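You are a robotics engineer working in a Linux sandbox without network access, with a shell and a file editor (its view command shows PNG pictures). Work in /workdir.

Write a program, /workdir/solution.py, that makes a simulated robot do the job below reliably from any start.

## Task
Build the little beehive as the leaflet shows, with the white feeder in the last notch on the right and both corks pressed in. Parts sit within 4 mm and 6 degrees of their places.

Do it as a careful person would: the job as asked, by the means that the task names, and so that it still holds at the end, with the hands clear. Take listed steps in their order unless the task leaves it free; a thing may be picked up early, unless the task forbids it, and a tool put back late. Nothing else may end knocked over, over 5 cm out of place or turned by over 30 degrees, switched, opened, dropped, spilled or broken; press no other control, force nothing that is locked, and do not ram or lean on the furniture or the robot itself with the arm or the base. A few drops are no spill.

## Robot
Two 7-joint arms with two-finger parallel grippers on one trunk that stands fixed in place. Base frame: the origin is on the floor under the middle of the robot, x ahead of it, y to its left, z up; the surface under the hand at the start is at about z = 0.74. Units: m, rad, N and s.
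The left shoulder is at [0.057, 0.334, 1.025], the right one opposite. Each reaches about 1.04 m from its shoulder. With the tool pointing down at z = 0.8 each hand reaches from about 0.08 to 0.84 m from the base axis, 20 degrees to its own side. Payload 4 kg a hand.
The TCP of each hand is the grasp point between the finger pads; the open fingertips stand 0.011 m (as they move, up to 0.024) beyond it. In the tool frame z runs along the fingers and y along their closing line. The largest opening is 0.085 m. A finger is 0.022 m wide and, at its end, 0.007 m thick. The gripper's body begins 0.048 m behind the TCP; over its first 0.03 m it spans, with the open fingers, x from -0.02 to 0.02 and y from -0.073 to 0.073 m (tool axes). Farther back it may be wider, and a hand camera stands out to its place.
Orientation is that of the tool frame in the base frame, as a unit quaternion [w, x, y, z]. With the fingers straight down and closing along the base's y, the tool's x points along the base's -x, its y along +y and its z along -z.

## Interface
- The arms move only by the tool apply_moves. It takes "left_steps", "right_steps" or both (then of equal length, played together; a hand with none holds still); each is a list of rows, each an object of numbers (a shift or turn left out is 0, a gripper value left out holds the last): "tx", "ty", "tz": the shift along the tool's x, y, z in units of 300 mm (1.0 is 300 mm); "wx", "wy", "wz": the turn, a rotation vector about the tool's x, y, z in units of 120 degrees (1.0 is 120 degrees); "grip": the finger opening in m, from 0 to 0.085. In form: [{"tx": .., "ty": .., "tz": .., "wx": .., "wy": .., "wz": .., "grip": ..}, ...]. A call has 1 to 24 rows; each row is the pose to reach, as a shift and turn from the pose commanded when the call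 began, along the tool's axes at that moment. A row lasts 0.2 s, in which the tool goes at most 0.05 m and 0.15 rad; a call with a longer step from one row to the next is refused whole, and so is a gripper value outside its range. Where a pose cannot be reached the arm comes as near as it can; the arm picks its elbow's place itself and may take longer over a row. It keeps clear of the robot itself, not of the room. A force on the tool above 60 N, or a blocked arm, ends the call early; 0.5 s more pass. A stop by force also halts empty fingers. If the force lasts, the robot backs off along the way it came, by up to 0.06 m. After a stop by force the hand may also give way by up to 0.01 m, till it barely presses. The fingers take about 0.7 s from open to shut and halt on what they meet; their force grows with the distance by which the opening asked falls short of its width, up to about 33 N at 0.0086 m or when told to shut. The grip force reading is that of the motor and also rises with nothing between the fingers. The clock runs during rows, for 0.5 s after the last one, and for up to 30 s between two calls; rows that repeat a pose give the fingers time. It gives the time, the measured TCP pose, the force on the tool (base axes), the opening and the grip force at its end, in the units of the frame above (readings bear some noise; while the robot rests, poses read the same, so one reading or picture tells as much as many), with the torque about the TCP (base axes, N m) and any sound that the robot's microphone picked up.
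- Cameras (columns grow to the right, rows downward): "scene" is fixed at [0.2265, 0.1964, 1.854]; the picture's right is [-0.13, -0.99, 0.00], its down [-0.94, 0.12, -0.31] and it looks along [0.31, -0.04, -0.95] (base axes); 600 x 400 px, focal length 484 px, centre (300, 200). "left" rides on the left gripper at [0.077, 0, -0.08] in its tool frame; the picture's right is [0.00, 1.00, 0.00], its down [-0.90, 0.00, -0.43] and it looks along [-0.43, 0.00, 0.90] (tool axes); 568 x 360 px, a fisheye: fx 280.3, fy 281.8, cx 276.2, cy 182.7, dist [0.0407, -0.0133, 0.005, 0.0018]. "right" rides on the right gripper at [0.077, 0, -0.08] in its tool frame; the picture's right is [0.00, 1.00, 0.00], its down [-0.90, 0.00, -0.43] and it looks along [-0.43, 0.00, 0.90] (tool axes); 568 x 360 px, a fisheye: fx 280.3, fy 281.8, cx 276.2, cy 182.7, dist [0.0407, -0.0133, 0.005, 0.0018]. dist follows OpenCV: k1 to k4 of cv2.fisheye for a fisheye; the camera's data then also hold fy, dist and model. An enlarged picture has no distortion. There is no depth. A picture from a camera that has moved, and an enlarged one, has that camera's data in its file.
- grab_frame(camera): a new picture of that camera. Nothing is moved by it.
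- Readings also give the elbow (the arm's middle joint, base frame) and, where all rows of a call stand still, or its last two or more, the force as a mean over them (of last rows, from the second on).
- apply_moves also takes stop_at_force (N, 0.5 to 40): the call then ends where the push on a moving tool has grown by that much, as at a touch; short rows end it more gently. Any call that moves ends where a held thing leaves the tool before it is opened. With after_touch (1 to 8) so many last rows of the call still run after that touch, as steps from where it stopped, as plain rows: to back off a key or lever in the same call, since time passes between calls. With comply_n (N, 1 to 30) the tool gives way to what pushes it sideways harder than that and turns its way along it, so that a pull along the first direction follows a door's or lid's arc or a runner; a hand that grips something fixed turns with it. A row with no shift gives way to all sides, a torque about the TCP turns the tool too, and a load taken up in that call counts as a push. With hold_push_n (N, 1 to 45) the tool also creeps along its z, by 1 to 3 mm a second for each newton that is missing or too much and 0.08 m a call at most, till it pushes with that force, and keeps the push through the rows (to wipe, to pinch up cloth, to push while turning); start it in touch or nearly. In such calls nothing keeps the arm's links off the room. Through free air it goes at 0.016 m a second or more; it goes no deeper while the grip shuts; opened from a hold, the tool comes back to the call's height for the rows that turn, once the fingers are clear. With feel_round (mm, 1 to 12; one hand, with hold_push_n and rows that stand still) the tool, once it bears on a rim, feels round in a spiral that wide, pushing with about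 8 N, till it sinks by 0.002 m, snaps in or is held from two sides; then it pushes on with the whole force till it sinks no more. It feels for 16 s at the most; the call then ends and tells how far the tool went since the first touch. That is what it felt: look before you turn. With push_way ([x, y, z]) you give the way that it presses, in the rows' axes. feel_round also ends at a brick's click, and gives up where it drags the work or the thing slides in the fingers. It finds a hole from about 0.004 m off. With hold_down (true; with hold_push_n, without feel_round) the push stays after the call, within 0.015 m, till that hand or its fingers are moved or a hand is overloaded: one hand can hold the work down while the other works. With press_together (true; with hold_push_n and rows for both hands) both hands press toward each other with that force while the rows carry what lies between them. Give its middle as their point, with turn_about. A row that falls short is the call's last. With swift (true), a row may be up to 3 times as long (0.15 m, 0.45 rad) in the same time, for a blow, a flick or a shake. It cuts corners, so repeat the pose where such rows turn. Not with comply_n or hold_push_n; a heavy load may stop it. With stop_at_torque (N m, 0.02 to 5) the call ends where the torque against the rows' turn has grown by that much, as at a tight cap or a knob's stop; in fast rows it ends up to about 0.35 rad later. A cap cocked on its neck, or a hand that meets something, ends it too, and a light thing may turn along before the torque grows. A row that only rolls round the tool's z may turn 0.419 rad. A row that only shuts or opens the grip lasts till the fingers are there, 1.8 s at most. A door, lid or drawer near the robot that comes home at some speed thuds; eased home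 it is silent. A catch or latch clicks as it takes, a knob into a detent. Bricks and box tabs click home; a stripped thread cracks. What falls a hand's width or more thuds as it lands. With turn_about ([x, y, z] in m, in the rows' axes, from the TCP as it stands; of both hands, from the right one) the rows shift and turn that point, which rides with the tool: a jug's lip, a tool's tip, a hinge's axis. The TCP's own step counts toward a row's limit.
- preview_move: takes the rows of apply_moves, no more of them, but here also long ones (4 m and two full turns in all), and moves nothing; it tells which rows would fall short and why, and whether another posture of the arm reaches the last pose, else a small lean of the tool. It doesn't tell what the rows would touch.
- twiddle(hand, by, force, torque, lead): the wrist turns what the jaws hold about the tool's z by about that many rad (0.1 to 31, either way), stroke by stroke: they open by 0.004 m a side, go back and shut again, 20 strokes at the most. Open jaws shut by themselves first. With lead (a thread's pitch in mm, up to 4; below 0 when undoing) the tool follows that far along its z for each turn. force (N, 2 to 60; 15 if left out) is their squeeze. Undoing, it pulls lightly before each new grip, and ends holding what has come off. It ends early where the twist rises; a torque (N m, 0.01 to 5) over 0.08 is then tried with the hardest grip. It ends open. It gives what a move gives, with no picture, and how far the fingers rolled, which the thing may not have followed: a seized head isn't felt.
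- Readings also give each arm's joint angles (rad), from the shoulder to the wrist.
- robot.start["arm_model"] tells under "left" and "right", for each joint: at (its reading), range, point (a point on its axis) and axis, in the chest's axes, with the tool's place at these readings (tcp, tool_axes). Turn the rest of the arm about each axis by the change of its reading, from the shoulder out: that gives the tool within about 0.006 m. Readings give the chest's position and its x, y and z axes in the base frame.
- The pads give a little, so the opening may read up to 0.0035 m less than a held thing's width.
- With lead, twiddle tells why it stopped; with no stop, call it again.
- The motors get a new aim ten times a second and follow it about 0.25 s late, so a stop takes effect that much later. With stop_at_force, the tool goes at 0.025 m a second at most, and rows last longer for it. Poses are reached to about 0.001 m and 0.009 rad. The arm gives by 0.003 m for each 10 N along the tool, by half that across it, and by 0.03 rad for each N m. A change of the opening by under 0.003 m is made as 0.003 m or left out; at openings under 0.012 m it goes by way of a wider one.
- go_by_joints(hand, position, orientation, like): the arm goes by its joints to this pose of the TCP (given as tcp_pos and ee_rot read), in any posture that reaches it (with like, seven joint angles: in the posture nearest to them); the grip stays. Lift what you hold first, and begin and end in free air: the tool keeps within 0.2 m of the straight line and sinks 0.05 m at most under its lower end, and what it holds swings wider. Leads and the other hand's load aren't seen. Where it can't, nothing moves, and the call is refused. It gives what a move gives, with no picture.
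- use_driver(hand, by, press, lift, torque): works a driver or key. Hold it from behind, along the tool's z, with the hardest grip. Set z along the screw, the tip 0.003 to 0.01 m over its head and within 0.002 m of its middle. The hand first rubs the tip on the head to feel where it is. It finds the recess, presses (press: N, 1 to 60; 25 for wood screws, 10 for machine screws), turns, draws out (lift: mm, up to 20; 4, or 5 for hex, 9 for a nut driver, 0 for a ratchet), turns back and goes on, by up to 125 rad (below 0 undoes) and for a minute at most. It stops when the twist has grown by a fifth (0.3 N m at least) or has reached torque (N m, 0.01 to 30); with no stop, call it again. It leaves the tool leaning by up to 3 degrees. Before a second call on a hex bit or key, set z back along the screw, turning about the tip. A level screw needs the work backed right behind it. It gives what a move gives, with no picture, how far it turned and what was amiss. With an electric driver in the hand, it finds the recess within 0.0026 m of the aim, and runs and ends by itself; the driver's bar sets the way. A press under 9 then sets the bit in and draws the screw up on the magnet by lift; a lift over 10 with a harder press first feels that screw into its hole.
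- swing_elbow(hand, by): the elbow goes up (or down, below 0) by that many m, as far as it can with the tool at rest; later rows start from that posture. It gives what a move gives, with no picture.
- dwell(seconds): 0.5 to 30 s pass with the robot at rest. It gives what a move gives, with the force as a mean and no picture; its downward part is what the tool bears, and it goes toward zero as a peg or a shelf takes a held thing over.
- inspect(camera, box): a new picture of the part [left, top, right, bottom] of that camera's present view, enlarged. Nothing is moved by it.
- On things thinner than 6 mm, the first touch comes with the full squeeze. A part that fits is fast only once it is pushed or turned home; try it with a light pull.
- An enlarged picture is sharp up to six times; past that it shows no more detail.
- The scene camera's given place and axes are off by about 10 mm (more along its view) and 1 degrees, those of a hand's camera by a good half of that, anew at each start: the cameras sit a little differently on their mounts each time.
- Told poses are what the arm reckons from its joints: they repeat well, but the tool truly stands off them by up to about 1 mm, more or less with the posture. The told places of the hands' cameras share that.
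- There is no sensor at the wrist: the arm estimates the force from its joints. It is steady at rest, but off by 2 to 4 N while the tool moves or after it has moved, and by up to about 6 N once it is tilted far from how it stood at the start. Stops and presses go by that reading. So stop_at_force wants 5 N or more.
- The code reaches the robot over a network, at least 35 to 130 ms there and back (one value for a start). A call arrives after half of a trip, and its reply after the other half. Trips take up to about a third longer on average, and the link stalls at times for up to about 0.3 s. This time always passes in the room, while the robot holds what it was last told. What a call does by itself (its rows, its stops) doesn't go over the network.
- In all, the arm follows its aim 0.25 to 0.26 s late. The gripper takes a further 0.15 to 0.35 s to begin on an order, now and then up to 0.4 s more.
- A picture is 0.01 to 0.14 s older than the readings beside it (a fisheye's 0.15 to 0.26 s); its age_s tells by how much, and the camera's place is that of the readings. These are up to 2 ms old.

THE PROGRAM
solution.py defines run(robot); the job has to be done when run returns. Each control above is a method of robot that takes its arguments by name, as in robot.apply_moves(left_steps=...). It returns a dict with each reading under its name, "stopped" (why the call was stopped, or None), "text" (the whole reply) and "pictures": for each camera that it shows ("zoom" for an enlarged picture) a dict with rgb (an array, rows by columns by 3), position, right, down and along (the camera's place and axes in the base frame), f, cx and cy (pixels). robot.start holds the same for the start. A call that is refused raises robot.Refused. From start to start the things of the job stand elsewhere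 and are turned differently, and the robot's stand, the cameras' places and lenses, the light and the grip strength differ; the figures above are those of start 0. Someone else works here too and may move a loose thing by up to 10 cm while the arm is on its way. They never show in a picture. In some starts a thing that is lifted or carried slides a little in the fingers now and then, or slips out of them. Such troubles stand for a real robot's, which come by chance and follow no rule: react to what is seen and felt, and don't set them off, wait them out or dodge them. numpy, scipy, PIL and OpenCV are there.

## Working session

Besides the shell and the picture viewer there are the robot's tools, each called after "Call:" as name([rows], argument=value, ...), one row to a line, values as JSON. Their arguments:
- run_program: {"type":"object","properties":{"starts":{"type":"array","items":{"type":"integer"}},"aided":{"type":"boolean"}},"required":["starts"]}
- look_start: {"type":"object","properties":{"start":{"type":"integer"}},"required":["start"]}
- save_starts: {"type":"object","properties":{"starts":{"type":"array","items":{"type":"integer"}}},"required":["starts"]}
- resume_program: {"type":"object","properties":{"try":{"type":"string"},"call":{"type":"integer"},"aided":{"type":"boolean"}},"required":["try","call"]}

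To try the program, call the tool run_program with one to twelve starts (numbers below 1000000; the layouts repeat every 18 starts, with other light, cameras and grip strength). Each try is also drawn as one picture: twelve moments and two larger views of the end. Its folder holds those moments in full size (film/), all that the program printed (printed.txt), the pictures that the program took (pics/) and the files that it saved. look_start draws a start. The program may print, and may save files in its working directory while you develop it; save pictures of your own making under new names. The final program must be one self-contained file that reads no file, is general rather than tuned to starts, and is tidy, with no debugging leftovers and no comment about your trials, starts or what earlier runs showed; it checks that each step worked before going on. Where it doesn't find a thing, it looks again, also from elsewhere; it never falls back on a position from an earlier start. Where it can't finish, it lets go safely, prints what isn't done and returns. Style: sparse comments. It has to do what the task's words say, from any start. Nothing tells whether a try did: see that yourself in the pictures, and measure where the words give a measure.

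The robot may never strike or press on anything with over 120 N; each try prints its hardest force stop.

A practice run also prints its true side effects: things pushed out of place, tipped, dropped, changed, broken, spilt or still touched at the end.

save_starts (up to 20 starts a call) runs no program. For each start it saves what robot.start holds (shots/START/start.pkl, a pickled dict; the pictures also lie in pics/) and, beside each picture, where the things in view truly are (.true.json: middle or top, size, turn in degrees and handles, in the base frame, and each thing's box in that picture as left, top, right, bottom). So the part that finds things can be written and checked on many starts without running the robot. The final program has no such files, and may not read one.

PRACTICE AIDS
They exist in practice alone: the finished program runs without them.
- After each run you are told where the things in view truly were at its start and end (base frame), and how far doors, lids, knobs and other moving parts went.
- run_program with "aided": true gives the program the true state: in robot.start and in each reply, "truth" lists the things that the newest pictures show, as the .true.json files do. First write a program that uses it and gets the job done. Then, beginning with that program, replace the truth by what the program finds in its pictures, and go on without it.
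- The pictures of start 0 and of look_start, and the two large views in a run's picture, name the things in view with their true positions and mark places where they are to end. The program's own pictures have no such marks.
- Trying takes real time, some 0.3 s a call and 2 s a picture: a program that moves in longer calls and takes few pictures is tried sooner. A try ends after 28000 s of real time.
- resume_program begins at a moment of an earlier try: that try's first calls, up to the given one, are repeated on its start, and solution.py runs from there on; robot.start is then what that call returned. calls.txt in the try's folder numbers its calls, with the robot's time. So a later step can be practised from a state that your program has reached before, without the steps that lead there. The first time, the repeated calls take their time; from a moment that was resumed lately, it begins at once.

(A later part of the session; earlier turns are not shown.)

```bash
cd /workdir
mkdir -p src; cat > src/dev0.py <<'E'
import numpy as np, time, pickle, cv2
from scipy.spatial.transform import Rotation as Rot
def Rq(q): return Rot.from_quat([q[1],q[2],q[3],q[0]]).as_matrix()
def qR(R):
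    q=Rot.from_matrix(R).as_quat(); return [float(q[3]),*map(float,q[:3])]
def rv(v): return Rot.from_rotvec(v).as_matrix()
def rz(a): return rv([0,0,a])
def ry(a): return rv([0,a,0])
def rx(a): return rv([a,0,0])
DOWN=np.diag([1.,-1,-1])   # camera on far side
CAMP=np.array([0.077,0,-0.08]); CAMA=np.array([-0.43,0,0.903])
class Kin:
    def __init__(s,m,chest):
        s.q0=np.array(m['at']); s.lim=np.array(m['range']); s.P=np.array(m['point'])+chest; s.A=np.array(m['axis']); s.A/=np.linalg.norm(s.A,axis=1)[:,None]
        s.p=np.array(m['tcp'])+chest; s.R=np.array(m['tool_axes']).T
    def fk(s,q):
        R=np.eye(3);t=np.zeros(3);A=[];P=[]
        for i in range(7):
            A.append(R@s.A[i]);P.append(R@s.P[i]+t)
            Ri=cv2.Rodrigues(s.A[i]*(q[i]-s.q0[i]))[0]
            t=t+R@(s.P[i]-Ri@s.P[i]);R=R@Ri
        return R@s.p+t,R@s.R,np.array(A),np.array(P)
    def ik(s,p,R,q):
        q=np.array(q,float)
        for it in range(60):
            p1,R1,A,P=s.fk(q)
            e=np.r_[p-p1,0.3*Rot.from_matrix(R@R1.T).as_rotvec()]
            if np.linalg.norm(e)<1e-4: return q
            J=np.vstack([np.cross(A,p1-P).T,0.3*A.T])
            d=J.T@np.linalg.solve(J@J.T+1e-4*np.eye(6),e)
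            q=np.clip(q+d*min(1,0.4/np.abs(d).max()),s.lim[:,0]+0.05,s.lim[:,1]-0.05)
class B:
    def __init__(s,robot):
        s.r=robot; s.st=robot.start; s.log=[]
        if 'arm_model' in s.st: s.kin={h:Kin(s.st['arm_model'][h],np.array(s.st['chest position'])) for h in('left','right')}
    def pose(s,h): return np.array(s.st[h+'_tcp_pos']),Rq(s.st[h+'_ee_rot'])
    def go(s,h,p,R,grip=None,step=0.045,**k):
        while True:
            p0,R0=s.pose(h); d=R0.T@(np.array(p)-p0); w=Rot.from_matrix(R0.T@R).as_rotvec()
            n=int(max(np.linalg.norm(d)/step,np.linalg.norm(w)/0.14))+1
            rows=[]
            for i in range(1,min(n,24)+1):
                r=dict(zip(['tx','ty','tz','wx','wy','wz'],map(float,np.r_[d/0.3,w/np.radians(120)]*i/n)))
                if grip is not None: r['grip']=grip
                rows.append(r)
            t=time.time()
            s.st=s.r.apply_moves(**{h+'_steps':rows},**k)
            s.rep('go',h,p,R,t)
            if n<=24 or s.st['stopped']: break
    def grip(s,h,g):
        s.st=s.r.apply_moves(**{h+'_steps':[dict(grip=g)]}); print('grip',g,s.st[h+'_opening'],s.st[h+'_grip_force'],s.st[h+'_contact_force'],s.st['clock'])
    def rep(s,tag,h,p,R,t):
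        p1,R1=s.pose(h)
        extra={k:v for k,v in s.st.items() if not k.startswith(('left_','right_','chest','text','pictures','truth','clock','stopped')) and 'allow' not in k}
        print(tag,h,round(time.time()-t,1),s.st['clock'],p1,np.round((p1-p)*1000,1),np.round(Rot.from_matrix(R1@R.T).as_rotvec(),3),s.st['stopped'],s.st[h+'_joint angles'],s.st[h+'_contact_force'],s.st[h+'_opening'],extra)
    def jgo(s,h,p,R):
        p=np.array(p,float); k=s.kin[h]; best=None
        sh=k.P[1]; az=np.arctan2(p[1]-sh[1],p[0]-sh[0])*k.A[0][2]
        for q7 in(-2,0,2):
            q=k.ik(p,R,[az,0.5,0,1.5,0,1.1,q7])
            if q is not None:
                c=abs(q[2])+abs(q[4])
                if best is None or c<best[0]: best=(c,q)
        if best is None: print('no ik',p); return False
        t=time.time()
        try: s.st=s.r.go_by_joints(hand=h,position=p.tolist(),orientation=qR(R),like=best[1].tolist())
        except s.r.Refused as e: print('refused',e); return False
        s.rep('jgo',h,p,R,t); print('   like',np.round(best[1],2)); return True
    def view(s,h,tgt,dist,yaw,tilt,f,tag):
        R=rz(yaw)@DOWN@ry(0.445-tilt)
        p=np.array(tgt)-R@CAMA*dist-R@CAMP
        p0,R0=s.pose(h)
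        if p0[2]<0.97: s.go(h,[p0[0],p0[1],0.98],R0)
        if not s.jgo(h,[p[0],p[1],max(p[2],0.98)],R): return
        s.go(h,p,R)
        for ff in np.atleast_1d(f): s.zoom(h,ff,tag)
    def zoom(s,h,f,tag,c=(276,183)):
        th=np.arctan(284/f); w=280*th*0.93
        s.snap(h,[int(max(0,c[0]-w)),int(max(0,c[1]-w*0.6)),int(min(568,c[0]+w)),int(min(360,c[1]+w*0.6))],tag)
    def snap(s,h,box=None,tag=''):
        r=s.r.inspect(camera=h,box=box) if box else s.r.grab_frame(camera=h)
        p=dict(r['pictures']['zoom' if box else h])
        print('pic',len(s.log),tag,p['f'],p['cx'],p['cy'],box)
        s.log.append(dict(tag=tag,h=h,pic=p,pose=s.pose(h) if h!='scene' else None,st={k:v for k,v in s.st.items() if k!='pictures'},truth=r.get('truth')))
    def save(s): pickle.dump(s.log,open('log.pkl','wb')); print('done')
E
cat > src/x1.py <<'E'
def run(robot):
    b=B(robot); pi=np.pi
    b.go('right',[0.45,-0.35,1.05],b.pose('right')[1])
    F=[0.605,0.07,0.766]
    for yaw,tilt in[(0,0.0),(pi/2,0.3),(-pi/2,0.3),(2.3,0.45),(0.7,0.6),(-0.7,0.1)]:
        b.view('left',F,0.31,yaw,tilt,500,'floor')
    for yaw,tilt in[(0,0.0),(pi/2,0.7)]:
        b.view('left',[0.515,0.0,0.766],0.2,yaw,tilt,1600,'hole')
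    for yaw,tilt in[(0,0.0),(pi/2,0.8),(pi,0.8)]:
        b.view('left',[0.656,-0.062,0.749],0.25,yaw,tilt,1400,'gate')
    for yaw,tilt in[(0,0.0),(-pi/4,0.8)]:
        b.view('left',[0.426,0.102,0.748],0.22,yaw,tilt,900,'screen')
    for yaw,tilt in[(0,0.0),(pi/2,0.7)]:
        b.view('left',[0.735,0.544,0.874],0.2,yaw,tilt,1600,'posttop')
    for yaw,tilt in[(0,1.0),(-1.2,1.0),(pi/2,1.0)]:
        b.view('left',[0.571,0.518,0.80],0.3,yaw,tilt,1000,'post')
    for yaw,tilt in[(0,0.0),(0,0.7),(pi/2,0.6),(-pi/2,0.7),(2.8,0.8),(-2.4,0.9)]:
        b.view('left',[0.52,0.35,0.82],0.27,yaw,tilt,600,'walls')
    b.view('left',[0.67,0.36,0.76],0.3,0,0.3,500,'strip')
    b.jgo('left',[0.4,0.5,1.05],DOWN)
    for yaw,tilt in[(0,0.0),(pi/2,0.3),(-pi/2,0.3),(-2.3,0.45),(0.7,0.6)]:
        b.view('right',F,0.31,yaw,tilt,500,'floor')
    for yaw,tilt in[(0,0.0),(0,0.7),(pi/2,0.8),(-pi/2,0.8),(2.6,0.8)]:
        b.view('right',[0.46,-0.23,0.82],0.3,yaw,tilt,520,'frames')
    for yaw,tilt in[(0,0.0),(pi/2,0.8),(-pi/2,0.8)]:
        b.view('right',[0.65,-0.25,0.77],0.33,yaw,tilt,520,'roof')
    b.save()
E
cat src/dev0.py src/x1.py > solution.py
```

```text
(no output)
```

Call:
run_program(starts=[0], aided=true)

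```text
start 0: the program ran to its end; ended at 276 s after 118 calls; force stops 0; side effects: none; picture: runs/006_start0/film.png
truly, at the start (base frame, m): hive floor middle [0.605, 0.081, 0.753], turned -179.0 degrees; floor screen middle [0.426, 0.102, 0.748], turned -97.0 degrees; corner post middle [0.571, 0.518, 0.807], turned -38.0 degrees; corner post middle [0.378, 0.358, 0.807], turned -165.0 degrees; corner post middle [0.735, 0.544, 0.807], turned 83.0 degrees; corner post middle [0.482, 0.496, 0.807], turned -48.0 degrees; hive front middle [0.454, 0.357, 0.796], turned -95.0 degrees; hive back middle [0.607, 0.345, 0.796], turned -95.0 degrees; hive side middle [0.507, 0.353, 0.796], turned -95.0 degrees; hive side middle [0.557, 0.349, 0.796], turned -95.0 degrees; entrance gate middle [0.656, -0.062, 0.749], turned 88.0 degrees; comb frame middle [0.461, -0.131, 0.804], turned -90.0 degrees; comb frame middle [0.461, -0.171, 0.804], turned -90.0 degrees; comb frame middle [0.461, -0.211, 0.804], turned -90.0 degrees; comb frame middle [0.461, -0.251, 0.804], turned -90.0 degrees; comb frame middle [0.46, -0.291, 0.804], turned -90.0 degrees
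truly, at the end (base frame, m): hive floor middle [0.605, 0.081, 0.753], turned -179.0 degrees; floor screen middle [0.426, 0.102, 0.748], turned -97.0 degrees; corner post middle [0.571, 0.518, 0.807], turned -38.0 degrees; corner post middle [0.378, 0.358, 0.807], turned -165.0 degrees; corner post middle [0.735, 0.544, 0.807], turned 83.0 degrees; corner post middle [0.482, 0.496, 0.807], turned -48.0 degrees; hive front middle [0.454, 0.357, 0.796], turned -95.0 degrees; hive back middle [0.607, 0.345, 0.796], turned -95.0 degrees; hive side middle [0.507, 0.353, 0.796], turned -95.0 degrees; hive side middle [0.557, 0.349, 0.796], turned -95.0 degrees; entrance gate middle [0.656, -0.062, 0.749], turned 88.0 degrees; comb frame middle [0.461, -0.131, 0.804], turned -90.0 degrees; comb frame middle [0.461, -0.171, 0.804], turned -90.0 degrees; comb frame middle [0.461, -0.211, 0.804], turned -90.0 degrees; comb frame middle [0.461, -0.251, 0.804], turned -90.0 degrees; comb frame middle [0.46, -0.291, 0.804], turned -90.0 degrees
001] None [0.843, 0.555, 0.274, 1.393, 0.154, 1.415, 0.937] [2.2, 0.6, -1.0] 0.0852 {}
pic 27 frames 555.9 285.5 284.3 [145, 104, 406, 261]
jgo right 3.1 243.3 [ 0.46   -0.3454  0.9807] [-0.  -0.3 -0.2] [0.005 0.001 0.002] None [-0.459, 0.358, -0.209, 1.717, -0.295, 1.185, -1.183] [0.8, -0.5, -1.5] 0.0852 {}
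   like [-0.46  0.36 -0.22  1.72 -0.29  1.18 -1.19]
go right 0.6 244.1 [ 0.4601 -0.345   0.9807] [ 0.1  0.1 -0.2] [-0.004  0.001  0.003] None [-0.45, 0.356, -0.209, 1.716, -0.288, 1.183, -1.192] [0.9, -0.3, -1.3] 0.0852 {}
pic 28 frames 555.9 285.5 284.3 [145, 104, 406, 261]
jgo right 3.7 252.9 [ 0.361  -0.171   0.9813] [-0.4 -0.3  0.4] [ 0.003  0.001 -0.003] None [0.714, 0.091, -0.086, 2.061, 0.435, 0.953, 1.552] [1.0, 1.1, -0.8] 0.0852 {}
   like [0.84 0.09 0.05 2.07 0.42 0.95 1.57]
go right 0.4 253.6 [ 0.362  -0.1701  0.9803] [ 0.6  0.6 -0.6] [-0.004  0.002  0.006] None [0.716, 0.096, -0.087, 2.058, 0.44, 0.956, 1.553] [1.0, 1.6, -0.9] 0.0852 {}
pic 29 frames 555.9 285.5 284.3 [145, 104, 406, 261]
jgo right 2.5 259.6 [ 0.6142 -0.2501  0.9943] [-0.5 -0.1 -0.4] [-0.003  0.002 -0.003] None [0.248, 0.363, 0.084, 1.682, 0.08, 0.661, -0.23] [0.2, 0.2, -2.5] 0.0852 {}
   like [ 0.24  0.36  0.08  1.69  0.08  0.66 -0.23]
go right 0.6 260.4 [ 0.6156 -0.25    0.9957] [0.9 0.  1. ] [ 0.004 -0.001 -0.001] None [0.237, 0.363, 0.077, 1.681, 0.068, 0.661, -0.218] [0.1, 0.5, -2.0] 0.0852 {}
pic 30 roof 555.9 285.5 284.3 [145, 104, 406, 261]
jgo right 2.1 265.3 [ 0.65   -0.1134  0.9803] [ 0.  -0.   0.3] [ 0.001 -0.002 -0.003] None [0.564, 1.025, 0.307, 0.466, 0.068, 1.808, 1.196] [1.7, 1.1, -1.4] 0.0852 {}
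   like [0.56 1.03 0.3  0.46 0.08 1.81 1.2 ]
go right 0.4 266.2 [ 0.6494 -0.1137  0.9514] [-0.6 -0.3 -0.4] [ 0.001 -0.001  0.003] None [0.578, 1.016, 0.3, 0.579, 0.073, 1.705, 1.182] [1.6, 0.2, -2.0] 0.0852 {}
pic 31 roof 555.9 285.5 284.3 [145, 104, 406, 261]
go right 0.4 267.1 [ 0.6494 -0.1132  0.9795] [ 0.   0.5 -0.5] [ 0.001 -0.001  0.003] None [0.565, 1.018, 0.298, 0.483, 0.075, 1.794, 1.199] [1.3, 0.7, -2.9] 0.0852 {}
jgo right 3.5 275.1 [ 0.6499 -0.3868  0.9799] [-0.1 -0.2 -0.1] [-0.001  0.     0.006] None [-0.351, 0.812, -0.192, 0.916, -0.208, 1.501, -1.332] [-0.2, 0.2, -1.4] 0.0852 {}
   like [-0.36  0.81 -0.22  0.92 -0.19  1.5  -1.34]
go right 0.7 275.9 [ 0.6504 -0.3865  0.9524] [0.4 0.1 0.6] [-0.001 -0.001 -0.003] None [-0.353, 0.826, -0.188, 0.981, -0.211, 1.426, -1.316] [1.4, 0.0, -1.9] 0.0852 {}
pic 32 roof 555.9 285.5 284.3 [145, 104, 406, 261]
done
```

```bash
cd /workdir; grep -v "^go" runs/005*/printed.txt | cut -c1-200 | head -30; grep -E "no ik|refused|reach" runs/005*/printed.txt | cut -c1-300; grep ^pic runs/005*/printed.txt | awk '{printf "%s:%s ",$2,$3}'
```

```text
grep: runs/005*/printed.txt: No such file or directory
grep: runs/005*/printed.txt: No such file or directory
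grep: runs/005*/printed.txt: No such file or directory
```

```bash
cd /workdir; grep -E "no ik|refused|reach" runs/006*/printed.txt | cut -c1-200; grep ^pic runs/006*/printed.txt | awk '{printf "%s:%s ",$2,$3}'
cat > mont.py <<'E'
import sys,pickle,cv2,numpy as np,glob
L=pickle.load(open(glob.glob(f'runs/{sys.argv[1]}*/log.pkl')[0],'rb'))
ids=[int(a) for a in sys.argv[2:]]
ims=[]
for i in ids:
    im=np.zeros((568,568,3),np.uint8); a=L[i]['pic']['rgb'][:568,:568]; im[:a.shape[0],:a.shape[1]]=a
    cv2.putText(im,f"{i} {L[i]['tag']}",(5,20),0,0.6,(255,255,0),2); ims.append(im)
n=min(3,len(ims)) if len(ims)!=4 else 2
while len(ims)%n: ims.append(np.zeros_like(ims[0]))
cv2.imwrite('v/m.png',np.vstack([np.hstack(ims[i:i+n]) for i in range(0,len(ims),n)])[:,:,::-1])
E
```

```text
no ik [0.735      0.57808486 0.98      ]
no ik [0.7157883 0.518     0.98     ]
no ik [0.571     0.6627883 0.98     ]
no ik [0.605      0.04317919 0.98      ]
no ik [0.6711514  0.12571856 0.98      ]
0:floor 1:floor 2:floor 3:floor 4:floor 5:floor 6:hole 7:hole 8:gate 9:gate 10:gate 11:screen 12:screen 13:posttop 14:post 15:walls 16:walls 17:walls 18:walls 19:walls 20:walls 21:strip 22:floor 23:floor 24:floor 25:frames 26:frames 27:frames 28:frames 29:frames 30:roof 31:roof 32:roof 
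```

```bash
cd /workdir; python3 mont.py 006 0 4 6 7 8 9; cp v/m.png v/m1.png; python3 mont.py 006 10 11 12 13 14 21;  cp v/m.png v/m2.png; python3 mont.py 006 15 16 17 18 19 20; cp v/m.png v/m3.png; python3 mont.py 006 25 26 27 28 30 32
```

```text
(no output)
```

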